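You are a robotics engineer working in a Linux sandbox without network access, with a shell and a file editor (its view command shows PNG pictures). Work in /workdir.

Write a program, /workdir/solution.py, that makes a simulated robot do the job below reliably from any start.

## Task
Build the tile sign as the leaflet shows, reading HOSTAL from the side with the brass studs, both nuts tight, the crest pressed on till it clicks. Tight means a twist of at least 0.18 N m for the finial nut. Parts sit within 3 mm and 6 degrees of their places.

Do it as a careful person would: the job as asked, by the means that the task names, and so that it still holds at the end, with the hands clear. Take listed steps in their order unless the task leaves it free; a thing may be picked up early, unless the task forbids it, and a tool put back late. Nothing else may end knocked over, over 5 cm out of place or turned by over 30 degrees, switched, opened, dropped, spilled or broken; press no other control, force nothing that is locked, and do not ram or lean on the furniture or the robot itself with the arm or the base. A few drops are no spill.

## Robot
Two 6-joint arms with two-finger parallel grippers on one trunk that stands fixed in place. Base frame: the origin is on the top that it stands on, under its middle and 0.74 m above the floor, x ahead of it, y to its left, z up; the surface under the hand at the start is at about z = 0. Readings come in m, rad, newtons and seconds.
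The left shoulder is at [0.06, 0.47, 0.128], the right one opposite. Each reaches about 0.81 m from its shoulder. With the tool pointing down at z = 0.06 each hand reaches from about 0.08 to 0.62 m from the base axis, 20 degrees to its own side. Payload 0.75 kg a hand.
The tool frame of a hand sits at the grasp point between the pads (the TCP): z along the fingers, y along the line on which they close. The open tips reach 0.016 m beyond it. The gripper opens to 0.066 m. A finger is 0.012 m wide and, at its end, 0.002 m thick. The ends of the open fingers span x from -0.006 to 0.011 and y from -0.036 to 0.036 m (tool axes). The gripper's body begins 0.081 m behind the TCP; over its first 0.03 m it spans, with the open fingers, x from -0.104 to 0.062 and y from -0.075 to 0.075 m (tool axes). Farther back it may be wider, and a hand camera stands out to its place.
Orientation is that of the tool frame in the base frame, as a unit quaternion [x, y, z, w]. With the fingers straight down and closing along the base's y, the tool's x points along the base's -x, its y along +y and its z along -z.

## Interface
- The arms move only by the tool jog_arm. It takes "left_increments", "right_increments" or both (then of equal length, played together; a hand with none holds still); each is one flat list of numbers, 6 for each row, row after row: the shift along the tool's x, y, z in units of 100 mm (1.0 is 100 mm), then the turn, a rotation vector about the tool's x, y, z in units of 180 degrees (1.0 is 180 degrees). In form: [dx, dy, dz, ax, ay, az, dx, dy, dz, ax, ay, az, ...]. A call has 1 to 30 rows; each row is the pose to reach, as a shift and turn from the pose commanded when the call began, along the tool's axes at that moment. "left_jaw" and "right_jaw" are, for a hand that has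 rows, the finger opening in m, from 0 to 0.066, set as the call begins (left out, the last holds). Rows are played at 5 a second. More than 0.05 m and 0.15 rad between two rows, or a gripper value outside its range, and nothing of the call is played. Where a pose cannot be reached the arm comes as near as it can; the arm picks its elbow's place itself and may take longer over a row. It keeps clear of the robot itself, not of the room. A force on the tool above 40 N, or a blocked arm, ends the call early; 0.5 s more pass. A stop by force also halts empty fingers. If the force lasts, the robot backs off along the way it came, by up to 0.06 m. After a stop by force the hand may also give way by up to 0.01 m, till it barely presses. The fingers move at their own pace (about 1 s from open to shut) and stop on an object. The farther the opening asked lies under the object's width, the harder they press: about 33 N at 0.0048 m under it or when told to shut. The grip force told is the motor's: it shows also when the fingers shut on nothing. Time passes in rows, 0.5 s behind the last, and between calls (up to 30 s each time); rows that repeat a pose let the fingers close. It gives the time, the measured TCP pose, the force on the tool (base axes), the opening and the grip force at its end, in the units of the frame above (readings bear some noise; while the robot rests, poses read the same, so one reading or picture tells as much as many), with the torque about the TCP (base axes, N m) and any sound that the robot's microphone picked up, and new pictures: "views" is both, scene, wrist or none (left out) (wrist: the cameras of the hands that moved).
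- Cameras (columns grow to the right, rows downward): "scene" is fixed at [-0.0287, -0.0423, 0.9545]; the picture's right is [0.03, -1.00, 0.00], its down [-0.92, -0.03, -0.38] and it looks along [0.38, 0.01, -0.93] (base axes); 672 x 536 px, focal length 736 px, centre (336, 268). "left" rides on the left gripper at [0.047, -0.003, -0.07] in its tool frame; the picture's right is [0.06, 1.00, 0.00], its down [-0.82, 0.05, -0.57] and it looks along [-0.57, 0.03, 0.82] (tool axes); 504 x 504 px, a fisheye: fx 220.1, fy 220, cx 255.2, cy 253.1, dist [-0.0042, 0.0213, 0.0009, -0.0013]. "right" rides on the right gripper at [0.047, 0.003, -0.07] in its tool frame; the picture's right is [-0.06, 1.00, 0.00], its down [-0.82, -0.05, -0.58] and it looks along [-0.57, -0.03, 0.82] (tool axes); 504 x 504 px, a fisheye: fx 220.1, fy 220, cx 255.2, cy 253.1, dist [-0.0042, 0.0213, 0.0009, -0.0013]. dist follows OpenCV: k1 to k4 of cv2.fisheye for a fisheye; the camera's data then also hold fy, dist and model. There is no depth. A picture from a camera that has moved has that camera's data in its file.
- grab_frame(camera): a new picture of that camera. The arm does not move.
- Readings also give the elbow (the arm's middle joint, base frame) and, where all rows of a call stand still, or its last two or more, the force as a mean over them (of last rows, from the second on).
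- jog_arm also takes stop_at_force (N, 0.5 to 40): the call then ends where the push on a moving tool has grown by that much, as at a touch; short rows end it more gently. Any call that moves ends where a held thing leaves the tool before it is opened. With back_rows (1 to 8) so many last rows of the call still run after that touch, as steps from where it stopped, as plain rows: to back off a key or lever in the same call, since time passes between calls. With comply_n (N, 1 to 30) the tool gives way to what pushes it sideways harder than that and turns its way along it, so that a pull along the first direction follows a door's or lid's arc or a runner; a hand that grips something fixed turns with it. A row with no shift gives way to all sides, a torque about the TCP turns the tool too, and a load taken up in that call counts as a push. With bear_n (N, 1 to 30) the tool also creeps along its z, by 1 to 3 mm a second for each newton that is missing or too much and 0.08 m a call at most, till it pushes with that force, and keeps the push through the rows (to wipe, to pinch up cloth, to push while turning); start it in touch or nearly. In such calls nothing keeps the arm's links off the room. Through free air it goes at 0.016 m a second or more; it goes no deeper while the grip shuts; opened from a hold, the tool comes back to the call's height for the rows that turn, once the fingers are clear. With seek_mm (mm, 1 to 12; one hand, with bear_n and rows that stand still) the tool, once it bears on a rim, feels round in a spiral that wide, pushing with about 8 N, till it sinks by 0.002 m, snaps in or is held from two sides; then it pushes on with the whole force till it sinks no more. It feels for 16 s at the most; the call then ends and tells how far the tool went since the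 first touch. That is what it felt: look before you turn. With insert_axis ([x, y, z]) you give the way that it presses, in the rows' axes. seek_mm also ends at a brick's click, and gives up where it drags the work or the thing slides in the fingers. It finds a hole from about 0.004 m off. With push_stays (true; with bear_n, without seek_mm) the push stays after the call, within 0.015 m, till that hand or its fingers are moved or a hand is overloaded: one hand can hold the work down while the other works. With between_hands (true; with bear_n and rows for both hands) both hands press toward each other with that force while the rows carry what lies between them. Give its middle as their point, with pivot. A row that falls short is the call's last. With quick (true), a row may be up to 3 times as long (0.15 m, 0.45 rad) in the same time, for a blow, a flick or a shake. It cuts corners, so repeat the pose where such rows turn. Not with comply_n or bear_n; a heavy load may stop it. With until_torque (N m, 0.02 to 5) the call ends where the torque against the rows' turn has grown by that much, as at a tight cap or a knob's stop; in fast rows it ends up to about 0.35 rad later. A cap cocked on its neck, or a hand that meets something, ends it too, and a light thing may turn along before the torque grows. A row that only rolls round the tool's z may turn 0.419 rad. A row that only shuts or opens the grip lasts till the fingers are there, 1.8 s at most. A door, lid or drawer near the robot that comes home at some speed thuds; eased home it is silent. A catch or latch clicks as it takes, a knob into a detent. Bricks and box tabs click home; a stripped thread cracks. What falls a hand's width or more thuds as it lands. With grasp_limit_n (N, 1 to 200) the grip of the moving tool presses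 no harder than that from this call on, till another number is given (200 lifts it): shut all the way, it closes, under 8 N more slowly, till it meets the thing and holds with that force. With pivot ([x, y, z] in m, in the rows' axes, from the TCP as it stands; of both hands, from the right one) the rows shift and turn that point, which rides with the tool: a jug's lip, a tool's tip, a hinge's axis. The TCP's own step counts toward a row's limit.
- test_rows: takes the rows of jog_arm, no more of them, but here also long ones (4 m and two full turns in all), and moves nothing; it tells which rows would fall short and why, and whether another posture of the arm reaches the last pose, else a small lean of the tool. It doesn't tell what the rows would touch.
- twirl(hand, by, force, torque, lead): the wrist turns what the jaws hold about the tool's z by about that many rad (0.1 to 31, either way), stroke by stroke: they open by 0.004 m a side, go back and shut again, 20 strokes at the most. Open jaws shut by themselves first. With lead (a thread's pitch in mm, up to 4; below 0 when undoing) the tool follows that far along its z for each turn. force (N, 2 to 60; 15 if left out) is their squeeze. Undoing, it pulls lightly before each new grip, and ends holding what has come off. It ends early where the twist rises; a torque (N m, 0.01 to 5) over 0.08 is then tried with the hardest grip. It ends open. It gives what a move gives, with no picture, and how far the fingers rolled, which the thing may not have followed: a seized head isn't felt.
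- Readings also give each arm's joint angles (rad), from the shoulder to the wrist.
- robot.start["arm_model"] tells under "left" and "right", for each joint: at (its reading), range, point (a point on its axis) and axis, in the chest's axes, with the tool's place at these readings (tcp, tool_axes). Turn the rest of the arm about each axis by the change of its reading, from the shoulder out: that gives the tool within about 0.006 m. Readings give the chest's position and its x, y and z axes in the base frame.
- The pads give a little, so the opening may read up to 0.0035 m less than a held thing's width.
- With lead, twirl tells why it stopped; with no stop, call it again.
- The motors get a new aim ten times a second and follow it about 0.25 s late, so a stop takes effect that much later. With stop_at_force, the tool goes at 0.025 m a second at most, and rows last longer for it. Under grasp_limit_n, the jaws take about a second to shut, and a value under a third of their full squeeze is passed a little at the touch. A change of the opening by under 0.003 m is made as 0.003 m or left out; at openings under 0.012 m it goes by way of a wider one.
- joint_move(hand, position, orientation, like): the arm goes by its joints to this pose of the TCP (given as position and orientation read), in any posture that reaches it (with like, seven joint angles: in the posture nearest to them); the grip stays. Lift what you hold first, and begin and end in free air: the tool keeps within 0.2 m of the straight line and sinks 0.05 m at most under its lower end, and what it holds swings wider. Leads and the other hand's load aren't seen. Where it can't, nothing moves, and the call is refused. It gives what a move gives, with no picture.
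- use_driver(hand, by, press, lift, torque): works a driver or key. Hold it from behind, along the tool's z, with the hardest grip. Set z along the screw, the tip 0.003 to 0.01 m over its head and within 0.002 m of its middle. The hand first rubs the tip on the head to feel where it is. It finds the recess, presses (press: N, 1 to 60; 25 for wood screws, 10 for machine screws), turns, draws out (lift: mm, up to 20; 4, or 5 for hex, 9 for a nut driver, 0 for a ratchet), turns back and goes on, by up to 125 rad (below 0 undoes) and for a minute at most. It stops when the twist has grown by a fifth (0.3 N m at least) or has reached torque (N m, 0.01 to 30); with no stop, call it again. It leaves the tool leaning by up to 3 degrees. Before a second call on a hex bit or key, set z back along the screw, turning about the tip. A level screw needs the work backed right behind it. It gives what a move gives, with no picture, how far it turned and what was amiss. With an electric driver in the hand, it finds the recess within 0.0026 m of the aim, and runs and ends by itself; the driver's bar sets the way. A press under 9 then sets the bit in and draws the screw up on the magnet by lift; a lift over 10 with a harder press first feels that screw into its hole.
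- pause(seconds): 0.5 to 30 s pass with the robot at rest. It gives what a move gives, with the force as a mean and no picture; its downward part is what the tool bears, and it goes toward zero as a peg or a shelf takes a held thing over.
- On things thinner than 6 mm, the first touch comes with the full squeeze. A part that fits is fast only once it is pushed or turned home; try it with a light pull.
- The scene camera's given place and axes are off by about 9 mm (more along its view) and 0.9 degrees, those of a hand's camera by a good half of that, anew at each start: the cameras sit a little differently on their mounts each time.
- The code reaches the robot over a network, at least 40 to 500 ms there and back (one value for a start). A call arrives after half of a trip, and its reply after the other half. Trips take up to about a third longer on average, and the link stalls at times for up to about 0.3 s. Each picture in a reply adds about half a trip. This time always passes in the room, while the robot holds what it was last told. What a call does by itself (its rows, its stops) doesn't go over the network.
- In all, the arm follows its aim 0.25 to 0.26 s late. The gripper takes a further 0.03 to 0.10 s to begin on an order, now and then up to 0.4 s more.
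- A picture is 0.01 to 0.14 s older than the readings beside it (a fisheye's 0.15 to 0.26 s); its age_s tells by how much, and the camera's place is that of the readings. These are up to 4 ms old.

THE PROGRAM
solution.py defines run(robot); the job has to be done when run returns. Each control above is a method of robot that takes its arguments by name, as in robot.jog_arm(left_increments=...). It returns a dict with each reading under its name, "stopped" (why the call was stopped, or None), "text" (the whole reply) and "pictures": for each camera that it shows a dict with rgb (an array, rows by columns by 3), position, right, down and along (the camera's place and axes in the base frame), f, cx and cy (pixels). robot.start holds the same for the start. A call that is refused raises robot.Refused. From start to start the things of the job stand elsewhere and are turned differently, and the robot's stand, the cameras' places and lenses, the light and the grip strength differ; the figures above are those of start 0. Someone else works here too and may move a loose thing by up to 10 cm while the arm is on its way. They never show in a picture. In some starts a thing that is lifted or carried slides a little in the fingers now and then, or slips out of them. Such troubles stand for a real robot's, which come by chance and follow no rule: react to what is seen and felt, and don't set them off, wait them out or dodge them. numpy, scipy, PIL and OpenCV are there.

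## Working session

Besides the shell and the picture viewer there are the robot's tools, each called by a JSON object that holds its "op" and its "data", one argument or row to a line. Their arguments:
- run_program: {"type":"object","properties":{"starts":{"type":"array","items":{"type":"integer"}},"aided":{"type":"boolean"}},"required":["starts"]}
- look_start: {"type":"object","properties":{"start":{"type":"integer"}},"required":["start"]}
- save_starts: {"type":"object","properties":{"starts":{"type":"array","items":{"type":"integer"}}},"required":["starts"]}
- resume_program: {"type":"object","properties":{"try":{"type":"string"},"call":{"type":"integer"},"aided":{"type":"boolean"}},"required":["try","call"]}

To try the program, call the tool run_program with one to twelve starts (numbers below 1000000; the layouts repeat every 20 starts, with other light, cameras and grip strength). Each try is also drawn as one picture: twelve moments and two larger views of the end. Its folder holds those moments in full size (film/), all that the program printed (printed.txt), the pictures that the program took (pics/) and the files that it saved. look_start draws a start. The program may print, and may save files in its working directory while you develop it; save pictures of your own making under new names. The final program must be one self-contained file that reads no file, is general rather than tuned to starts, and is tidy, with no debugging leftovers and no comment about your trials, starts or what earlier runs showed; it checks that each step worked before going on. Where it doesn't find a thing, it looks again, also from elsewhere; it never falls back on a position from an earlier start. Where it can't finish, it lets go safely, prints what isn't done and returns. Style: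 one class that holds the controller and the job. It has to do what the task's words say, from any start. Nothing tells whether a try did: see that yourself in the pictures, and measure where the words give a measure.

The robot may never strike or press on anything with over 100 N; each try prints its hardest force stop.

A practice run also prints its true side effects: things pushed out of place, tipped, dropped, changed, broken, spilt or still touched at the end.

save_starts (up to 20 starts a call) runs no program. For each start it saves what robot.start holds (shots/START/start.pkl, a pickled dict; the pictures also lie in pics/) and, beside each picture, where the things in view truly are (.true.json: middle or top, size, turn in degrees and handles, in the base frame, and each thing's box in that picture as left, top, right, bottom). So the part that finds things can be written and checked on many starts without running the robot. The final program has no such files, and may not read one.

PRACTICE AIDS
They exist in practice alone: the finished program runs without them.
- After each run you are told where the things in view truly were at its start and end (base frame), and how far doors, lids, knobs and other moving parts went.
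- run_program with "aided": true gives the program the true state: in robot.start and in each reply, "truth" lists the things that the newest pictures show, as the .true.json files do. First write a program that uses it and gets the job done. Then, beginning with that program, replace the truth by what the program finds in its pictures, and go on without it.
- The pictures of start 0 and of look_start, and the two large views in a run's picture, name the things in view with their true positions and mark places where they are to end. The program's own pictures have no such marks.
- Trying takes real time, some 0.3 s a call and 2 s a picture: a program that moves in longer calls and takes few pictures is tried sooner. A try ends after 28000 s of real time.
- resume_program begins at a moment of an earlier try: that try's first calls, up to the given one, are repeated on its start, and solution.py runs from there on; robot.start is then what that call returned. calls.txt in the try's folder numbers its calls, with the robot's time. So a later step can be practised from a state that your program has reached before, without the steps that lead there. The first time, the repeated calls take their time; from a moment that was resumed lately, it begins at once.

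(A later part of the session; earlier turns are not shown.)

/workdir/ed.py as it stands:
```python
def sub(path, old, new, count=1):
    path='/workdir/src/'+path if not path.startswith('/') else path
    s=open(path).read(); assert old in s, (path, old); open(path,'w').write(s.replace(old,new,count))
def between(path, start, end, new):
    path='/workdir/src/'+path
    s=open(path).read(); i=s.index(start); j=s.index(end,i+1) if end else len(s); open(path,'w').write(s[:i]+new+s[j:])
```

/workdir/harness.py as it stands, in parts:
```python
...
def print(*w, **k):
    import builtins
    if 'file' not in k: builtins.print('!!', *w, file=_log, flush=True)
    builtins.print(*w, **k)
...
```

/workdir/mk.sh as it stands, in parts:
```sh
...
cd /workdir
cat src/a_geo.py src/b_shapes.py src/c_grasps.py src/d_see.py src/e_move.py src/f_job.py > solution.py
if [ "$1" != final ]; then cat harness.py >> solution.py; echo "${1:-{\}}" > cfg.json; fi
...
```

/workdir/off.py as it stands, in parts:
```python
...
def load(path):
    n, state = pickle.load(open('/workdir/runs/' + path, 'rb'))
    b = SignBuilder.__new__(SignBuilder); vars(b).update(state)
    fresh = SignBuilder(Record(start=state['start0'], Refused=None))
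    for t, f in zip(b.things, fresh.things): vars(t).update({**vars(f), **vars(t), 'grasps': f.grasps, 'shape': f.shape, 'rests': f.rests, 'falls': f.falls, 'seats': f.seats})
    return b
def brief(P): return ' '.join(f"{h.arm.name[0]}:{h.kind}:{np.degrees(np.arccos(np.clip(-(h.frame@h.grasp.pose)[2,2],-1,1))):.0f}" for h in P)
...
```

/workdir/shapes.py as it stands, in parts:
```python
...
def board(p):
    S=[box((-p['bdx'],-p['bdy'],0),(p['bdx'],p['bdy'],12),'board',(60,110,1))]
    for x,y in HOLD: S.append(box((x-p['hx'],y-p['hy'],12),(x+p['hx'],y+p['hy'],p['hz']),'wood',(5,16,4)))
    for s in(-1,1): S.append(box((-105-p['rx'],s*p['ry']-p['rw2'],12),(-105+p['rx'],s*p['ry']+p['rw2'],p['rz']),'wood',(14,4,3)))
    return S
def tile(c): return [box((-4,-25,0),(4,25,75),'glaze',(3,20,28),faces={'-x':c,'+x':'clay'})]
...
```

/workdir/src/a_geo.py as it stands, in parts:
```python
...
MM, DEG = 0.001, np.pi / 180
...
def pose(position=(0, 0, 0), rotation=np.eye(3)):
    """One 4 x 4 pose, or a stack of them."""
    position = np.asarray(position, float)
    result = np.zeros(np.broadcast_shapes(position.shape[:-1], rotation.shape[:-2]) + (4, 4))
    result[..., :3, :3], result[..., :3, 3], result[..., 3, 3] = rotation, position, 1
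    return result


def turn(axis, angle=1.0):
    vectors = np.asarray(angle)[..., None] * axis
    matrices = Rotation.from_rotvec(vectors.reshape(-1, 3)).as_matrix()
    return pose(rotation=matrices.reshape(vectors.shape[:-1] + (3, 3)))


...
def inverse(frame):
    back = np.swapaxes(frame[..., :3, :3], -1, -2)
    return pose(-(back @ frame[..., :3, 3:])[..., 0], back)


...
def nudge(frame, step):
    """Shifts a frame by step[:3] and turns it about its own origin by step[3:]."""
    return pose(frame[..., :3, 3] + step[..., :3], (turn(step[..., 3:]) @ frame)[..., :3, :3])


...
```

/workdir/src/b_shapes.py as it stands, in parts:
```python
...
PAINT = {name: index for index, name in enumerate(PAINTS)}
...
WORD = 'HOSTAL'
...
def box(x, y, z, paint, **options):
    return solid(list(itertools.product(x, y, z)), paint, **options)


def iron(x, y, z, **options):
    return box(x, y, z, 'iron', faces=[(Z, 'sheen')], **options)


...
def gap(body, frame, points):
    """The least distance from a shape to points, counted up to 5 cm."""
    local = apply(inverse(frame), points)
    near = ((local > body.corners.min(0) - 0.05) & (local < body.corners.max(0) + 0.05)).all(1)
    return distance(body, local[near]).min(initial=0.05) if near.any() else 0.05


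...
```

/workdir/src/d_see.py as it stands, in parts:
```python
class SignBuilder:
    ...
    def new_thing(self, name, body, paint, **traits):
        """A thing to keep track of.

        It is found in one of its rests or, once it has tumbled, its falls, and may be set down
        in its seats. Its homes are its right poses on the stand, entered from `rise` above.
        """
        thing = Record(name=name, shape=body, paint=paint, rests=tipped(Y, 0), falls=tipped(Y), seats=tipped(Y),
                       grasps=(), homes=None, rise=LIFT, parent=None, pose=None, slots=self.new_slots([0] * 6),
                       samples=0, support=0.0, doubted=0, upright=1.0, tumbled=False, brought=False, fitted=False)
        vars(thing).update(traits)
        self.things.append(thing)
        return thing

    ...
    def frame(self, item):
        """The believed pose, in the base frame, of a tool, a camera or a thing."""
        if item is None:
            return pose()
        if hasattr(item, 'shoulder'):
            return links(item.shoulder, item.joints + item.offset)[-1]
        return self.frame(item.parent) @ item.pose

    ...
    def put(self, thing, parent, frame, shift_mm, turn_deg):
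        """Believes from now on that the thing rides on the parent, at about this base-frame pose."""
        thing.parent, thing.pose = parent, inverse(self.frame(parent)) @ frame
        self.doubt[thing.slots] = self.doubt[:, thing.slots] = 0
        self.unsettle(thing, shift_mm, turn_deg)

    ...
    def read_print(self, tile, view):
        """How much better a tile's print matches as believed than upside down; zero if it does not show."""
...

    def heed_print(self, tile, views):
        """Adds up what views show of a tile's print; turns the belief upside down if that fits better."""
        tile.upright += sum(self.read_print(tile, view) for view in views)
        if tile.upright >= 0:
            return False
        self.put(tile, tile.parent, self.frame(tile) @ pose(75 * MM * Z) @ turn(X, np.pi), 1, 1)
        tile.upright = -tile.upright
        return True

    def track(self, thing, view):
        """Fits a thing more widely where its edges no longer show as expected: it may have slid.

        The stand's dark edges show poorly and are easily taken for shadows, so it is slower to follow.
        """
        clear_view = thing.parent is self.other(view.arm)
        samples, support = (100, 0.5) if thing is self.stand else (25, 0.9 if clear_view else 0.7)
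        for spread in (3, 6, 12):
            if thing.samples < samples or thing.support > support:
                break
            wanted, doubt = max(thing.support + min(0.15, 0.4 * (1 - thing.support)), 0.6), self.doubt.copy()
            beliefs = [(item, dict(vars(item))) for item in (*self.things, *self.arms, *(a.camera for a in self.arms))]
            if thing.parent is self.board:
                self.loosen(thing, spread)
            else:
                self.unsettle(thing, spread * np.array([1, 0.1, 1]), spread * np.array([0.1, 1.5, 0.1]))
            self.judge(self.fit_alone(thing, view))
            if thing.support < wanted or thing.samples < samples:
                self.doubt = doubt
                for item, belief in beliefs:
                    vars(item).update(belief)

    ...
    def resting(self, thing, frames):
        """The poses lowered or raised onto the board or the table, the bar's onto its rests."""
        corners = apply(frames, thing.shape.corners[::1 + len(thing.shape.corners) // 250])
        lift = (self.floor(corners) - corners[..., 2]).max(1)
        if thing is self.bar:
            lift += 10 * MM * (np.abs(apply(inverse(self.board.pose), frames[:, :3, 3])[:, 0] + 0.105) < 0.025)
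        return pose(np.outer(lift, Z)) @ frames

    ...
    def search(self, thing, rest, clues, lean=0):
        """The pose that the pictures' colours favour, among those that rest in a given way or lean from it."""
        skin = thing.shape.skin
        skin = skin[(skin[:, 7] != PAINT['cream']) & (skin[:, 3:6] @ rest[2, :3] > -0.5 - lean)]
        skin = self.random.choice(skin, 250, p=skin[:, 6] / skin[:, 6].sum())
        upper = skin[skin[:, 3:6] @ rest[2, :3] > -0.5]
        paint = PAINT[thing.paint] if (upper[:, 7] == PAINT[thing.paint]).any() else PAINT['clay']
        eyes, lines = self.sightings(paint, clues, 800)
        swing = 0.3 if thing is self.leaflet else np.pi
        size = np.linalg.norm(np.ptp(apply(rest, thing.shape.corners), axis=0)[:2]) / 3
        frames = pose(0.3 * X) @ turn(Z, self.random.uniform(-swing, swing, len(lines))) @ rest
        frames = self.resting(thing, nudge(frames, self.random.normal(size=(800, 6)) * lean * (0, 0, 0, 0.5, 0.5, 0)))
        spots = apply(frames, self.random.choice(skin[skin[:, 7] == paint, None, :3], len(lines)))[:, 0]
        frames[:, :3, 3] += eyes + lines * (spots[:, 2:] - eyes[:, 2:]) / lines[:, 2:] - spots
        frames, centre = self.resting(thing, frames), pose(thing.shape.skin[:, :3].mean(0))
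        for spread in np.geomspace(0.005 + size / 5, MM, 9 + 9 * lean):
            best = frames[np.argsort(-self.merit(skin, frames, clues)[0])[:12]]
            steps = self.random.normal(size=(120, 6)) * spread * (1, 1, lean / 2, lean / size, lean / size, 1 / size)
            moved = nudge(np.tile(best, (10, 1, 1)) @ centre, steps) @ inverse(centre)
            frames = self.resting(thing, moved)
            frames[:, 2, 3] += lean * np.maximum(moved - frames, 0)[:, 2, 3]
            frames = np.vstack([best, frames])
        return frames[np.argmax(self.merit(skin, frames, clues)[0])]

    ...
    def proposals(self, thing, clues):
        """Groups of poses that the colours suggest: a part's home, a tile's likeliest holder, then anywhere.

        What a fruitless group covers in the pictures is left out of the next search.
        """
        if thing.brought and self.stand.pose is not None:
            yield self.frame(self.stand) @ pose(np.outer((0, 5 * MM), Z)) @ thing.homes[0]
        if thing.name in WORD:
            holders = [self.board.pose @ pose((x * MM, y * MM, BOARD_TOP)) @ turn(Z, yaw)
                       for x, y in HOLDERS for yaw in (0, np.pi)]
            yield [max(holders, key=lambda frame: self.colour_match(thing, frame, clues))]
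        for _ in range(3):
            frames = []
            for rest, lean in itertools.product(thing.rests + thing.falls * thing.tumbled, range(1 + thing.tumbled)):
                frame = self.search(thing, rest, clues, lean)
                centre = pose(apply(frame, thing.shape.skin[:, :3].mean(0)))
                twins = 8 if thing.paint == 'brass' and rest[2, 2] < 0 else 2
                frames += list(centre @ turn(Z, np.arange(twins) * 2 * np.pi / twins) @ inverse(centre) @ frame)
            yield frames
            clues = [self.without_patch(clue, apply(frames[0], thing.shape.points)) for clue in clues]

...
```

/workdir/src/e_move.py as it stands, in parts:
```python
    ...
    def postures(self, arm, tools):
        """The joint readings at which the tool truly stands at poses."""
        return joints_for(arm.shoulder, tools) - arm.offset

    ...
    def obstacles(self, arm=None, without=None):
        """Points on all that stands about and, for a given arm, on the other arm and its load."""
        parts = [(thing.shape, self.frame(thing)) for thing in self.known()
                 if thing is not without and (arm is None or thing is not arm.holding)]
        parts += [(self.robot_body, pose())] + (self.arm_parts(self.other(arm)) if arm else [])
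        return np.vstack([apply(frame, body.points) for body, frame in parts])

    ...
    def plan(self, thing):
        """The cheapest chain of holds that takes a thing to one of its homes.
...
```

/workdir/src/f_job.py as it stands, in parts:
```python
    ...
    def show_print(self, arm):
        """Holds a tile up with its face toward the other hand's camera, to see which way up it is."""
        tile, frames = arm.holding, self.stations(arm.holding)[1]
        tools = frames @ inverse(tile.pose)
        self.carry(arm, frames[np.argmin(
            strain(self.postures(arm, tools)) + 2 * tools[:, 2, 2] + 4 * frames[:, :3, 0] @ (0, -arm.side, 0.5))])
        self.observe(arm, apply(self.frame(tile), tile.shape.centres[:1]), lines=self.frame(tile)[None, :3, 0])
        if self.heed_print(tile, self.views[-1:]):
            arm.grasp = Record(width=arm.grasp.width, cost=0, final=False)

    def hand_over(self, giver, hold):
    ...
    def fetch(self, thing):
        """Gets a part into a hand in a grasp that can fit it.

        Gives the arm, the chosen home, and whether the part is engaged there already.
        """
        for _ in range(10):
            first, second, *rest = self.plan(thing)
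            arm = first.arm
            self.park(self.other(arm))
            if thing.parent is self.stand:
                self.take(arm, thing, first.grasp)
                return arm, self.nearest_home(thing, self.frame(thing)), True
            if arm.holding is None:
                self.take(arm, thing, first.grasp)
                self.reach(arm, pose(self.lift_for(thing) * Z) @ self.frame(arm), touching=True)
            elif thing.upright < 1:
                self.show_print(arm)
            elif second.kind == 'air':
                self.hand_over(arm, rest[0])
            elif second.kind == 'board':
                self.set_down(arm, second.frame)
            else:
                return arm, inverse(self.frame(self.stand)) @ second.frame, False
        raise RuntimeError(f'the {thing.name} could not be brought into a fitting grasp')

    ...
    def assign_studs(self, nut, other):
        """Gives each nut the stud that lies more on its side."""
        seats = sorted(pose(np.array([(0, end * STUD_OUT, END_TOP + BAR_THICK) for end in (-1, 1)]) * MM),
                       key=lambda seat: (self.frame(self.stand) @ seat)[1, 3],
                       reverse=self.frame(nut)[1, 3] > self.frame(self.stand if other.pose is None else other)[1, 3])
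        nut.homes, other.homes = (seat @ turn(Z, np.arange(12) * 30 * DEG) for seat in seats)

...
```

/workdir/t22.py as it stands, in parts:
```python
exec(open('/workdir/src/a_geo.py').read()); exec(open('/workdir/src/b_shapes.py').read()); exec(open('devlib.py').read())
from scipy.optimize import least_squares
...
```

```bash
cd /workdir; cat harness.py; cat off.py; cat show.sh; cat t37.py; cat zs.py
```

```text
# ======================================================================== development harness
import pickle, sys, time, json, glob, os, traceback
exec(open('/workdir/devlib.py').read())
np.set_printoptions(suppress=True, precision=1, linewidth=200)
CFG = json.load(open('/workdir/cfg.json'))
_log = open('log.txt', 'w')
def log(*w): print(*w, file=_log, flush=True)

def print(*w, **k):
    import builtins
    if 'file' not in k: builtins.print('!!', *w, file=_log, flush=True)
    builtins.print(*w, **k)
cv2.setNumThreads(1)
import ctypes
    for _f in ('scipy_openblas_set_num_threads64_', 'scipy_openblas_set_num_threads', 'openblas_set_num_threads64_', 'openblas_set_num_threads'):
        try: getattr(ctypes.CDLL(_l), _f)(1)
        except AttributeError: pass

class Counting:
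    def __init__(self, robot, n=0):
        self._r, self.n, self.start, self.Refused, self.clock = robot, n, robot.start, robot.Refused, 0
    def __getattr__(self, name):
        def call(**kw):
            self.n += 1
            try: r = getattr(self._r, name)(**kw)
            except self.Refused as e:
                log('   REFUSED', name, e); raise
            self.clock = r.get('clock', self.clock); self.last = r
            keys = {k: v for k, v in r.items() if not k.startswith(('left_', 'right_', 'chest', 'pictures', 'text', 'clock', 'taken', 'truth', 'left joints', 'right joints', 'stopped ', 'stops so')) and v}
            if keys: log(f'   #{self.n} **', name, keys)
            return r
        return call

class Dev(SignBuilder):
    shots = 0
    def try_pose(self, thing, frame, views):
        r = super().try_pose(thing, frame, views)
        log('      find', thing.name, self.frame(thing)[:3, 3] / MM, np.round(self.frame(thing)[2, :3], 2).tolist(), *r)
        return r
    def find_board(self): self.stage('board', super().find_board)
    def survey(self, wanted):
        sup = super().survey
        return self.stage('survey', lambda: sup(wanted)) if wanted is self.things else sup(wanted)
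    def install(self, part, fit):
        sup = super().install
        self.stage(part.name, lambda: sup(part, fit))
    def judge(self, E):
        if self.E is None: self.E = E
        SignBuilder.judge(E)
        if len(E.owners) == 1 and E.owners[0] is not self.board: log(f'      refit {E.owners[0].support:.2f}/{E.owners[0].samples}')
    def rel(self, thing):
        if self.stand.pose is None or thing.pose is None: return ''
        d = difference(inverse(self.frame(self.stand)) @ self.frame(thing), pose())
        return f'{thing.name}@{d[:3] / MM}{d[3:] / DEG}'
    def look(self, arm):
        self.E = None
        view = super().look(arm); self.shots += 1
        held = [a.holding for a in self.arms if a.holding]
        log(f'   #{self.robot.n} look{self.shots} {arm.name[0]}', ' '.join(f'{t.name[:5]}:{t.support*100:.0f}/{t.samples}' for t in self.known() if t.samples > 15 and t is not self.leaflet and (t.support < .6 or t in held or t is self.stand or t is getattr(self, 'focus', None))), *map(self.rel, held or [t for t in [getattr(self, 'focus', None)] if t and t.parent is self.stand]))
        os.makedirs('looks', exist_ok=True)
        if self.E is not None: cv2.imwrite(f'looks/{self.shots:03d}.jpg', draw(view, self.E)[:760], [1, 85])
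        self.E = None
        return view
    def reach(self, arm, tool, *a, **k):
        before = self.frame(arm); reply = super().reach(arm, tool, *a, **k)
        d = difference(self.frame(arm), tool); p = np.array([0, 0, .06, 1])
        if not self.quiet: log(f'   #{self.robot.n} reach {arm.name[0]} by{(tool - before)[:3, 3] / MM} err{d[:3] / MM}{d[3:] / DEG} F{np.array(reply[arm.name + "_wrist_force"])}')
        return reply
    quiet = False
    def creep(self, arm, tool, points, *a, **k):
        self.quiet = True
        try: reply = super().creep(arm, tool, points, *a, **k)
        finally: self.quiet = False
        log(f'   #{self.robot.n} creep {arm.name[0]} to{self.miss(arm, tool, points).ravel() / MM} {difference(self.frame(arm), tool)[3:] / DEG} F{np.array(reply[arm.name + "_wrist_force"])}')
        return reply
    def travel(self, arm, goal):
        reply = super().travel(arm, goal)
        log(f'   #{self.robot.n} travel {arm.name[0]} to{self.frame(arm)[:3, 3] / MM} q{np.round(goal / DEG)} droop{arm.droop * 1000}')
        return reply
    def roll(self, arm, angle, **k):
        reply = super().roll(arm, angle, **k)
        log(f'   #{self.robot.n} roll {arm.name[0]} {angle:.2f} -> {arm.joints[5]:.3f} T{reply[arm.name + "_wrist_torque"][2]}')
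        return reply
    drops = None
    def jog(self, arm, rows, **o):
        """practice only: lets a held part fall at a chosen move"""
        if self.drops is None: self.drops = dict(CFG.get('drops', {}).get(os.getcwd().split('start')[-1], {}))
        t = arm.holding
        if t and t.parent is arm and t.name in self.drops and len(rows) > 3 and not o:
            self.drops[t.name] -= 1
            if self.drops[t.name] <= 0:
                k = max(int(len(rows) * (1 + self.drops.pop(t.name))), 1)
                super().jog(arm, rows[:k]); log('   DROP', t.name, self.frame(t)[:3, 3] / MM)
                self.robot.jog_arm(**{arm.name + '_increments': [0] * 12, arm.name + '_jaw': min(arm.opening + 0.008, 0.066)})
                return super().jog(arm, np.array([arm.aim] * 3), **{arm.name + '_jaw': 0.0})
        return super().jog(arm, rows, **o)
    def set_jaws(self, arm, opening, *a):
        reply = super().set_jaws(arm, opening, *a)
        log(f'   #{self.robot.n} jaws {arm.name[0]} {opening / MM:.1f} -> {arm.opening / MM:.1f} {reply[arm.name + "_grip_force"]}N')
        return reply
    def plan(self, thing, *a):
        P = super().plan(thing, *a); self.focus = thing
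        log('  plan', thing.name, ' '.join(f"{h.arm.name[0]}:{h.kind}:{np.degrees(np.arccos(np.clip(-(h.frame@h.grasp.pose)[2,2],-1,1))):.0f}" for h in P))
        return P
    def stage(self, name, step):
        if name in self.passed: return
        state = {k: v for k, v in vars(self).items() if k not in ('robot', 'E')}; state['views'] = []
        if CFG.get('save') and name not in ('survey', 'board'): pickle.dump((self.robot.n, state), open(f'ck_{name.replace(" ", "_")}.pkl', 'wb'))
        if name == CFG.get('stop'): raise KeyboardInterrupt
        log(f'== {name} at call {self.robot.n} clock {self.robot.clock} real {time.time() - self.t0:.0f}')
        result = step(); self.passed.append(name)
        return result

def run(robot):
    if CFG.get('resume'):
        n, state = pickle.load(open('/workdir/runs/' + CFG['resume'], 'rb'))
        b = Dev.__new__(Dev); vars(b).update(state); b.robot = Counting(robot, n)
        fresh = Dev(Counting(Record(start=state['start0'], Refused=None)))
        for t, f in zip(b.things, fresh.things): vars(t).update({**vars(f), **vars(t), 'grasps': f.grasps, 'shape': f.shape, 'rests': f.rests, 'falls': f.falls, 'seats': f.seats})
        if 'board' not in b.passed: b.passed.append('board')
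    else:
        b = Dev(Counting(robot)); b.passed = []; b.start0 = robot.start
    b.t0 = time.time()
    try: exec(open('/workdir/' + CFG['probe']).read(), {**globals(), 'b': b}) if CFG.get('probe') else b.build()
    except KeyboardInterrupt: pass
    except Exception: log(traceback.format_exc()); print(traceback.format_exc()[-300:])
    log('end', *[b.rel(t) for t in b.things[3:]])
    print('calls', b.robot.n, 'looks', b.shots, 'real', round(time.time() - b.t0))
# offline access to a checkpoint: from off import *; b = load('025_start27/ck_first_nut.pkl')
import sys, os
src = ''.join(open(f'/workdir/src/{n}.py').read() for n in ('a_geo','b_shapes','c_grasps','d_see','e_move','f_job'))
exec(compile(src, 'solution', 'exec')); exec(open('/workdir/devlib.py').read())
def load(path):
    n, state = pickle.load(open('/workdir/runs/' + path, 'rb'))
    b = SignBuilder.__new__(SignBuilder); vars(b).update(state)
    fresh = SignBuilder(Record(start=state['start0'], Refused=None))
    for t, f in zip(b.things, fresh.things): vars(t).update({**vars(f), **vars(t), 'grasps': f.grasps, 'shape': f.shape, 'rests': f.rests, 'falls': f.falls, 'seats': f.seats})
    return b
def brief(P): return ' '.join(f"{h.arm.name[0]}:{h.kind}:{np.degrees(np.arccos(np.clip(-(h.frame@h.grasp.pose)[2,2],-1,1))):.0f}" for h in P)
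def picture(run, call):
    f = sorted(glob.glob(f'/workdir/runs/{run}/pics/*.json'), key=lambda f: int(f.split('/')[-1].split('_')[0]))[2 + call]; d = json.load(open(f))
    d['rgb'] = cv2.imread(f[:-4] + 'png')[:, :, ::-1].copy()
    return f.split('_')[-1][:-5], d
def campose(p): return pose(p['position'], Rotation.from_matrix(np.column_stack([p[k] for k in ('right', 'down', 'along')])).as_matrix())
def feed(b, run, call, opening=None):
    name, p = picture(run, call); arm = b.arms[name == 'right']
    mount = inverse(read_pose(b.start0, name)) @ campose(b.start0['pictures'][name])
    joints = joints_for(arm.shoulder, campose(p) @ inverse(mount))
    travel = np.abs(joints - arm.joints).sum(); b.doubt[arm.slots, arm.slots] += 0.003 ** 2 * travel + 1e-6
    arm.joints = joints
    if opening is not None: arm.opening = opening
    b.robot = Record(grab_frame=lambda camera: dict(pictures={camera: p}))
    return b.look(arm)
def look_calls(run):
    import re
    return {int(m[2]): int(m[1]) for m in re.finditer(r'#(\d+) look(\d+)', open(f'/workdir/runs/{run}/log.txt').read())}
#!/bin/bash
# show.sh run from [to]  : log from stage 'from' up to stage 'to'
sed -n "/^== $2/,/^== ${3:-zzz}/p" /workdir/runs/$1/log.txt | sed 's/  */ /g; s/\[ /[/g; s/ \]/]/g' | cut -c1-${W:-170}
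from off import *
import re
for f in sorted(glob.glob('runs/030_*/ck_bar.pkl')+glob.glob('runs/02[5-9]_start*[348]/ck_bar.pkl')):
    b=load(f[5:]); print(f[5:16],end=': ')
    for t in [b.bar,*b.nuts,b.crest]:
        if t in b.nuts: b.assign_studs(t,b.nuts[t is b.nuts[0]])
        t0=time.time()
        try: P=b.plan(t)
        except RuntimeError as e: print('FAIL',t.name,end='; '); continue
        if len(P)>2 or t is b.bar: print(t.name,brief(P),f'{time.time()-t0:.1f}s',end='; ')
        if t is b.bar: print('depth',round((P[0].grasp.pose@np.r_[0,0,.016,1])[2]/MM),end='; '); b.put(t,b.stand,P[-1].frame,0,0)
    print()
import sys,cv2,numpy as np
# zs.py run:look[:x0,y0,x1,y1] ... -> v/a.jpg (each 500 px wide)
ims=[]
for a in sys.argv[1:]:
    p=a.split(':'); im=cv2.imread(f'runs/{p[0]}/looks/{int(p[1]):03d}.jpg')
    c=list(map(int,p[2].split(','))) if len(p)>2 else [124,0,884,760]
    im=cv2.resize(im[c[1]:c[3],c[0]:c[2]],(500,500),interpolation=cv2.INTER_AREA); cv2.putText(im,p[0][-2:]+':'+p[1],(5,22),0,.8,(255,0,255),2); ims.append(im)
w=3 if len(ims)>4 else 2
while len(ims)%w: ims.append(ims[0]*0)
cv2.imwrite('v/a.jpg',np.vstack([np.hstack(ims[i:i+w]) for i in range(0,len(ims),w)]),[1,88])
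```

```bash
cd /workdir; cp -r src src_v4; cat > /tmp/e.py <<'EOF'
from ed import *
sub('b_shapes.py', "return box(x, y, z, 'iron', faces=[(Z, 'sheen')], **options)", "return box(x, y, z, 'iron', faces=[(Z, 'sheen'), (-Z, 'sheen')], **options)")
sub('d_see.py', """        upper = skin[skin[:, 3:6] @ rest[2, :3] > -0.5]
        paint = PAINT[thing.paint] if (upper[:, 7] == PAINT[thing.paint]).any() else PAINT['clay']
""", """        upper = skin[skin[:, 3:6] @ rest[2, :3] > -0.5, 7].astype(int)
        paint = PAINT[thing.paint] if PAINT[thing.paint] in upper else np.bincount(upper).argmax()
""")
between('d_see.py', "    def heed_print(", "    def track(", '''    def heed_print(self, tile, views):
        """Adds up what views show of a tile's print; if that is below zero, turns the belief upside down."""
        upright = sum(self.read_print(tile, view) for view in views)
        if upright < 0:
            self.put(tile, tile.parent, self.frame(tile) @ pose(75 * MM * Z) @ turn(X, np.pi), 1, 1)
        return upright

''')
sub('d_see.py', """                if thing.name in WORD:
                    thing.upright = 0 if thing.tumbled else 1
                    self.heed_print(thing, views)
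""", """                if thing.name in WORD and self.heed_print(thing, views) < 0:
                    thing.tumbled = True
""")
sub('d_see.py', "doubted=0, upright=1.0, tumbled=False", "doubted=0, tumbled=False")
sub('f_job.py', """        if self.heed_print(tile, self.views[-1:]):
            arm.grasp = Record(width=arm.grasp.width, cost=0, final=False)
""", """        upright = self.heed_print(tile, self.views[-1:]) if tile.support > 0.7 else 0
        tile.tumbled = abs(upright) < 0.5
        if upright < 0:
            arm.grasp = Record(width=arm.grasp.width, cost=0, final=False)
""")
sub('f_job.py', "elif thing.upright < 1:", "elif thing.tumbled and thing.name in WORD:")
EOF
PYTHONPATH=. python /tmp/e.py; cat ed.py; grep -n "upright" src/*.py harness.py; ls runs | tail -20; grep -n "!!\|DROP\|plan" runs/031_start83/log.txt | cut -c1-150; grep -n "!!\|DROP\|plan" runs/031_start84/log.txt | cut -c1-150
```

```text
def sub(path, old, new, count=1):
    path='/workdir/src/'+path if not path.startswith('/') else path
    s=open(path).read(); assert old in s, (path, old); open(path,'w').write(s.replace(old,new,count))
def between(path, start, end, new):
    path='/workdir/src/'+path
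    s=open(path).read(); i=s.index(start); j=s.index(end,i+1) if end else len(s); open(path,'w').write(s[:i]+new+s[j:])
src/d_see.py:196:        (upright, flipped), *_ = np.linalg.lstsq(np.transpose(prints), seen, rcond=None)
src/d_see.py:197:        if upright + flipped < 0.3 or np.corrcoef(seen, np.dot((upright, flipped), prints))[0, 1] < 0.65:
src/d_see.py:199:        return 1.5 * np.clip((upright - flipped) / (upright + flipped), -1, 1)
src/d_see.py:203:        upright = sum(self.read_print(tile, view) for view in views)
src/d_see.py:204:        if upright < 0:
src/d_see.py:206:        return upright
src/f_job.py:125:        upright = self.heed_print(tile, self.views[-1:]) if tile.support > 0.7 else 0
src/f_job.py:126:        tile.tumbled = abs(upright) < 0.5
src/f_job.py:127:        if upright < 0:
029_start54
029_start56
029_start57
029_start59
030_start50
030_start56
030_start57
030_start59
030_start62
030_start65
030_start67
030_start78
031_start80
031_start81
031_start82
031_start83
031_start84
031_start85
031_start86
031_start87
68:  plan H l:start:1 l:goal:0
81:  plan H l:start:1 l:goal:0
82:   DROP H [363.4 167.4 153.3]
84:!! H: the H slipped out of the fingers
127:  plan H l:start:0 l:goal:0
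137:  plan H l:start:1 l:goal:0
170:  plan O r:start:15 r:goal:15
185:  plan O r:start:14 r:goal:15
224:  plan S r:start:15 r:goal:15
236:  plan S r:start:15 r:goal:15
270:  plan T l:start:30 l:goal:30
280:   DROP T [316.2 195.7  51.7]
281:!! T: the T slipped out of the fingers
315:  plan T l:start:30 l:goal:30
325:  plan T l:start:31 l:goal:30
355:  plan A l:start:45 l:air:62 r:air:41 r:goal:45
367:  plan A l:start:44 l:air:26 r:air:72 r:goal:45
389:  plan A r:start:71 r:goal:45
414:  plan L r:start:1 r:goal:0
425:  plan L r:start:1 r:goal:0
462:  plan bar r:start:0 r:goal:0
473:  plan bar r:start:2 r:goal:0
548:  plan first nut r:start:1 r:goal:0
559:  plan first nut r:start:2 r:goal:0
560:   DROP first nut [ 409.7 -208.   167.7]
562:!! first nut: the first nut slipped out of the fingers
632:!! first nut: no chain of grasps takes the first nut to its place
661:!! first nut: no chain of grasps takes the first nut to its place
692:!! first nut: no chain of grasps takes the first nut to its place
722:!! first nut: no chain of grasps takes the first nut to its place
751:!! first nut: no chain of grasps takes the first nut to its place
782:  plan first nut r:start:25 r:board:26 l:board:19 l:air:50 r:air:78 r:board:30 r:board:0 r:goal:0
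792:  plan first nut r:start:28 r:board:26 r:board:19 r:air:57 l:air:80 l:board:30 r:board:0 r:goal:0
801:  plan first nut r:start:17 r:air:67 l:air:65 l:board:30 r:board:0 r:goal:0
811:  plan first nut r:start:19 r:air:37 l:air:91 l:board:30 r:board:0 r:goal:0
827:  plan first nut l:start:91 l:board:30 r:board:0 r:goal:0
836:  plan first nut r:start:2 r:goal:0
847:  plan first nut r:start:1 r:goal:0
956:  plan second nut l:start:2 l:goal:0
969:  plan second nut l:start:5 l:goal:0
1053:  plan crest l:start:39 l:air:55 r:air:80 r:goal:1
1062:   DROP crest [439.4  33.9  56.8]
1063:!! crest: the crest slipped out of the fingers
1117:  plan crest l:start:39 l:air:38 r:air:101 r:goal:0
1130:!! crest: the crest slipped out of the fingers
1184:  plan crest l:start:39 l:board:38 l:board:37 l:goal:60
1198:  plan crest l:start:39 l:board:38 l:board:37 l:goal:60
1200:!! crest: the crest slipped out of the fingers
1254:  plan crest r:start:7 r:board:7 r:board:37 r:goal:60
1266:  plan crest r:start:5 r:board:7 r:board:37 r:goal:60
1275:  plan crest r:start:37 r:goal:60
1287:  plan crest r:start:36 r:goal:60
1319:!! The sign is built.
1323:!! calls 1015 looks 256 real 1270
68:  plan H l:start:15 l:goal:15
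78:  plan H l:start:15 l:goal:15
113:  plan O r:start:1 r:goal:0
124:  plan O r:start:0 r:goal:0
125:   DROP O [ 412.9 -300.3  128.6]
127:!! O: the O slipped out of the fingers
166:  plan O r:start:0 r:goal:0
176:  plan O r:start:2 r:goal:0
205:  plan S r:start:0 r:goal:0
216:  plan S r:start:0 r:goal:0
241:  plan T r:start:30 r:goal:30
252:  plan T r:start:30 r:goal:31
277:  plan A l:start:60 l:air:39 r:air:56 r:goal:30
290:  plan A l:start:60 l:air:61 r:air:43 r:goal:30
310:  plan A r:start:45 r:goal:30
344:  plan L r:start:0 r:goal:0
354:   DROP L [ 308.7 -384.5   51.2]
355:!! L: the L slipped out of the fingers
389:  plan L r:start:0 r:goal:0
399:  plan L r:start:0 r:goal:0
438:  plan bar r:start:0 r:goal:0
449:  plan bar r:start:1 r:goal:0
450:   DROP bar [ 363.7 -129.9  137.1]
451:!! bar: the bar slipped out of the fingers
490:  plan bar r:start:3 r:goal:0
508:!! bar: the bar does not sit in its place
540:  plan bar r:start:2 r:goal:0
558:!! bar: the bar does not sit in its place
588:  plan bar r:start:3 r:goal:0
606:!! bar: the bar does not sit in its place
634:  plan bar r:start:3 r:goal:0
671:  plan first nut r:start:3 r:goal:0
681:  plan first nut r:start:3 r:goal:0
785:  plan second nut l:start:19 l:air:73 r:air:59 r:board:30 l:board:0 l:goal:0
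796:!! second nut: the second nut slipped out of the fingers
868:  plan second nut l:start:40 l:board:45 l:board:0 l:goal:0
882:!! second nut: no chain of grasps takes the second nut to its place
886:!! second nut: no chain of grasps takes the second nut to its place
890:!! second nut: no chain of grasps takes the second nut to its place
894:!! second nut: no chain of grasps takes the second nut to its place
897:!! second nut: no chain of grasps takes the second nut to its place
900:!! second nut: no chain of grasps takes the second nut to its place
903:!! second nut: no chain of grasps takes the second nut to its place
906:!! second nut: no chain of grasps takes the second nut to its place
907:!! Stopped, as the second nut could not be fitted. Not fitted: second nut, crest.
920:!! calls 785 looks 214 real 1024
```

```bash
cd /workdir; nproc; free -g | head -2; cat > t38.py <<'EOF'
# offline: plans for parts dropped at random places
import os; os.environ['OPENBLAS_NUM_THREADS']='1'
from off import *
from multiprocessing import Pool
what=sys.argv[1]; N=int(sys.argv[2])
ck={'nut':'first_nut','crest':'crest','tile':'T','bar':'bar'}[what]
cks=sorted(glob.glob(f'runs/030_*/ck_{ck}.pkl'))
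def one(seed):
    rng=np.random.default_rng(seed); f=cks[seed%len(cks)]; b=load(f[5:])
    t={'nut':b.nuts[0],'crest':b.crest,'tile':b.tiles[3],'bar':b.bar}[what]
    obs=b.obstacles(without=t)
    while True:
        rest=t.rests[-1] if what=='nut' else (t.rests+t.falls)[rng.integers(len(t.rests))] if what!='bar' else (t.rests+t.falls)[rng.integers(2)]
        fr=b.resting(t,(b.board.pose@pose(rng.uniform((-.15,-.38,0),(.15,.38,0)))@turn(Z,rng.uniform(-np.pi,np.pi))@rest)[None])[0]
        g=gap(t.shape,fr,obs)
        if g>1*MM: break
    b.put(t,b.board,fr,1,1)
    if what=='nut': b.assign_studs(t,b.nuts[1])
    out=f'{seed} {f[14:16]} {fr[:3,3]/MM} up{fr[2,:3].round(1)} gap{g/MM:.0f} '; t0=time.time(); steps=0
    for step in range(12):
        try: P=b.plan(t)
        except RuntimeError: return out+'FAIL',0,0
        if step==0: out+=brief(P)+f' {time.time()-t0:.1f}s | '
        a=P[0].arm; noise=rng.normal(size=6)*(1*MM,0,1*MM,0,3*DEG,0)
        if a.holding is None:
            a.joints=b.postures(a,b.frame(t)@P[0].grasp.pose); a.holding,a.grasp=t,P[0].grasp; b.put(t,a,b.frame(a)@nudge(inverse(P[0].grasp.pose),noise),1,1); out+='take '
        elif P[1].kind=='air':
            c=P[2].arm; a.holding=None; c.joints=b.postures(c,P[2].frame@P[2].grasp.pose); c.holding,c.grasp=t,P[2].grasp; b.put(t,c,b.frame(c)@nudge(inverse(P[2].grasp.pose),noise),1,1); out+='air '
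        elif P[1].kind=='board':
            a.holding=None; b.put(t,b.board,P[1].frame,1,1); out+='down '
        else: return out+'OK',1,step
    return out+'LOOP',0,0
with Pool(4) as p: R=p.map(one,range(N))
for r in R:
    if not r[1] or len(sys.argv)>3: print(r[0])
print(sum(r[1] for r in R),'of',N,'steps',np.bincount([r[2] for r in R]))
EOF
time python t38.py nut 32 v
```

```text
2
               total        used        free      shared  buff/cache   available
Mem:               3           0           3           0           0           3
0 50 [430.965 398.208  29.543] up[-0.9 -0.  -0.4] gap24 l:start:19 l:air:68 r:air:62 r:board:30 l:board:0 l:goal:0 12.9s | take air down take OK
1 56 [309.673 -44.982  29.546] up[-0.9 -0.  -0.4] gap2 r:start:19 r:air:49 l:air:83 l:board:30 r:board:0 r:goal:0 8.9s | take air down take OK
2 57 [ 288.98  -152.446   29.817] up[-0.9 -0.  -0.4] gap24 r:start:26 r:board:26 r:board:19 r:air:67 l:air:77 l:board:30 r:board:0 r:goal:0 19.1s | take down take air down take OK
3 59 [ 218.764 -212.633   28.803] up[-0.9 -0.  -0.4] gap30 r:start:19 r:air:34 l:air:93 l:board:30 r:board:0 r:goal:0 14.2s | take down take air down take OK
4 62 [469.716  33.652  31.194] up[-0.9 -0.  -0.4] gap50 r:start:26 r:board:26 r:board:19 r:air:81 l:air:47 l:board:30 l:board:0 l:goal:0 16.9s | take down take down take air down take OK
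5 65 [435.001 306.167  29.894] up[-0.9  0.  -0.4] gap14 l:start:19 l:air:66 r:air:62 r:board:30 l:board:0 l:goal:0 7.5s | take air down take OK
6 67 [507.551  71.566  29.14 ] up[-0.9 -0.  -0.4] gap20 l:start:19 l:air:77 r:air:51 r:board:30 r:board:0 r:goal:0 7.7s | take air down take OK
7 78 [370.307 224.702  29.954] up[-0.9 -0.  -0.4] gap2 l:start:19 l:air:91 r:air:43 r:board:30 l:board:0 l:goal:0 10.5s | take air down take OK
8 50 [285.22  455.212  29.307] up[-0.9 -0.  -0.4] gap32 l:start:19 l:air:68 r:air:62 r:board:30 l:board:0 l:goal:0 12.4s | take down take air down take OK
9 56 [ 478.788 -146.117   29.841] up[-0.9 -0.  -0.4] gap50 r:start:19 r:air:49 l:air:83 l:board:30 r:board:0 r:goal:0 10.9s | take air down take OK
10 57 [ 500.726 -210.089   29.533] up[-0.9 -0.  -0.4] gap36 r:start:0 r:board:0 r:board:19 r:air:67 l:air:77 l:board:30 r:board:0 r:goal:0 17.8s | take down take air down take OK
11 59 [230.341 -13.079  28.526] up[-0.9  0.  -0.4] gap22 l:start:0 l:board:0 l:board:19 l:air:68 r:air:63 r:board:30 r:board:0 r:goal:0 20.6s | take down take air down take OK
12 62 [274.661 372.163  32.145] up[-0.9 -0.  -0.4] gap31 l:start:19 l:air:76 r:air:60 r:board:30 l:board:0 l:goal:0 11.2s | take air down take OK
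13 65 [455.575 340.723  29.906] up[-0.9  0.  -0.4] gap33 l:start:19 l:air:66 r:air:62 r:board:30 l:board:0 l:goal:0 12.4s | take air down take OK
14 67 [ 460.927 -135.08    29.335] up[-0.9  0.  -0.4] gap30 r:start:19 r:air:66 l:air:70 l:board:30 r:board:0 r:goal:0 10.1s | take down take down take air down take OK
15 78 [ 383.037 -346.117   29.849] up[-0.9 -0.  -0.4] gap5 FAIL
16 50 [ 371.726 -278.881   30.298] up[-0.9 -0.  -0.4] gap3 FAIL
17 56 [ 472.721 -241.864   29.986] up[-0.9 -0.  -0.4] gap22 r:start:0 r:board:0 r:board:19 r:air:49 l:air:83 l:board:30 r:board:0 r:goal:0 20.5s | take down take air down take OK
18 57 [ 360.252 -282.608   29.738] up[-0.9  0.  -0.4] gap15 r:start:19 r:air:67 l:air:77 l:board:30 r:board:0 r:goal:0 10.1s | take air down take OK
19 59 [315.77  311.694  28.08 ] up[-0.9  0.  -0.4] gap10 l:start:19 l:air:68 r:air:63 r:board:30 l:board:0 l:goal:0 12.5s | take air down take down take OK
20 62 [269.526   3.036  30.901] up[-0.9  0.  -0.4] gap9 l:start:19 l:air:76 r:air:60 r:board:30 l:board:0 l:goal:0 9.9s | take air down take OK
21 65 [416.395 153.539  29.953] up[-0.9  0.  -0.4] gap2 FAIL
22 67 [226.839  12.307  29.331] up[-0.9  0.  -0.4] gap44 l:start:0 l:board:0 l:board:19 l:air:77 r:air:51 r:board:30 r:board:0 r:goal:0 18.5s | take down take air down take OK
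23 78 [414.052 -97.654  29.766] up[-0.9 -0.  -0.4] gap12 r:start:26 r:board:26 r:board:19 r:air:69 l:air:61 l:board:30 l:board:0 l:goal:0 19.0s | take down take down take air down take OK
24 50 [ 468.177 -272.061   30.4  ] up[-0.9 -0.  -0.4] gap50 r:start:0 r:board:0 l:board:19 l:air:68 r:air:62 r:board:30 r:board:0 r:goal:0 16.2s | take down take down take air down take OK
25 56 [ 269.334 -367.137   30.019] up[-0.9 -0.  -0.4] gap50 r:start:19 r:air:49 l:air:83 l:board:30 r:board:0 r:goal:0 12.7s | take air down take OK
26 57 [ 381.712 -240.794   29.702] up[-0.9 -0.  -0.4] gap9 r:start:0 r:board:0 r:board:19 r:air:67 l:air:77 l:board:30 r:board:0 r:goal:0 18.3s | take down take air down take OK
27 59 [ 402.005 -152.916   28.731] up[-0.9 -0.  -0.4] gap26 r:start:26 r:board:26 r:board:19 r:air:34 l:air:93 l:board:30 r:board:0 r:goal:0 19.1s | take down take air down take OK
28 62 [453.064 318.39   32.135] up[-0.9 -0.  -0.4] gap15 l:start:19 l:air:76 r:air:60 r:board:30 l:board:0 l:goal:0 10.8s | take air down take OK
29 65 [192.041  94.475  29.634] up[-0.9  0.  -0.4] gap50 l:start:19 l:air:66 r:air:62 r:board:30 l:board:0 l:goal:0 11.9s | take air down take OK
30 67 [282.293 -83.55   29.382] up[-0.9 -0.  -0.4] gap24 r:start:19 r:air:66 l:air:70 l:board:30 r:board:0 r:goal:0 9.2s | take air down take OK
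31 78 [ 485.391 -400.74    29.481] up[-0.9 -0.  -0.4] gap50 r:start:19 r:air:69 l:air:61 l:board:30 l:board:0 l:goal:0 4.9s | take air down take OK
29 of 32 steps [ 3  0  0  0 15  0 10  0  4]
real	5m37.823s
user	10m48.711s
sys	0m2.993s
```

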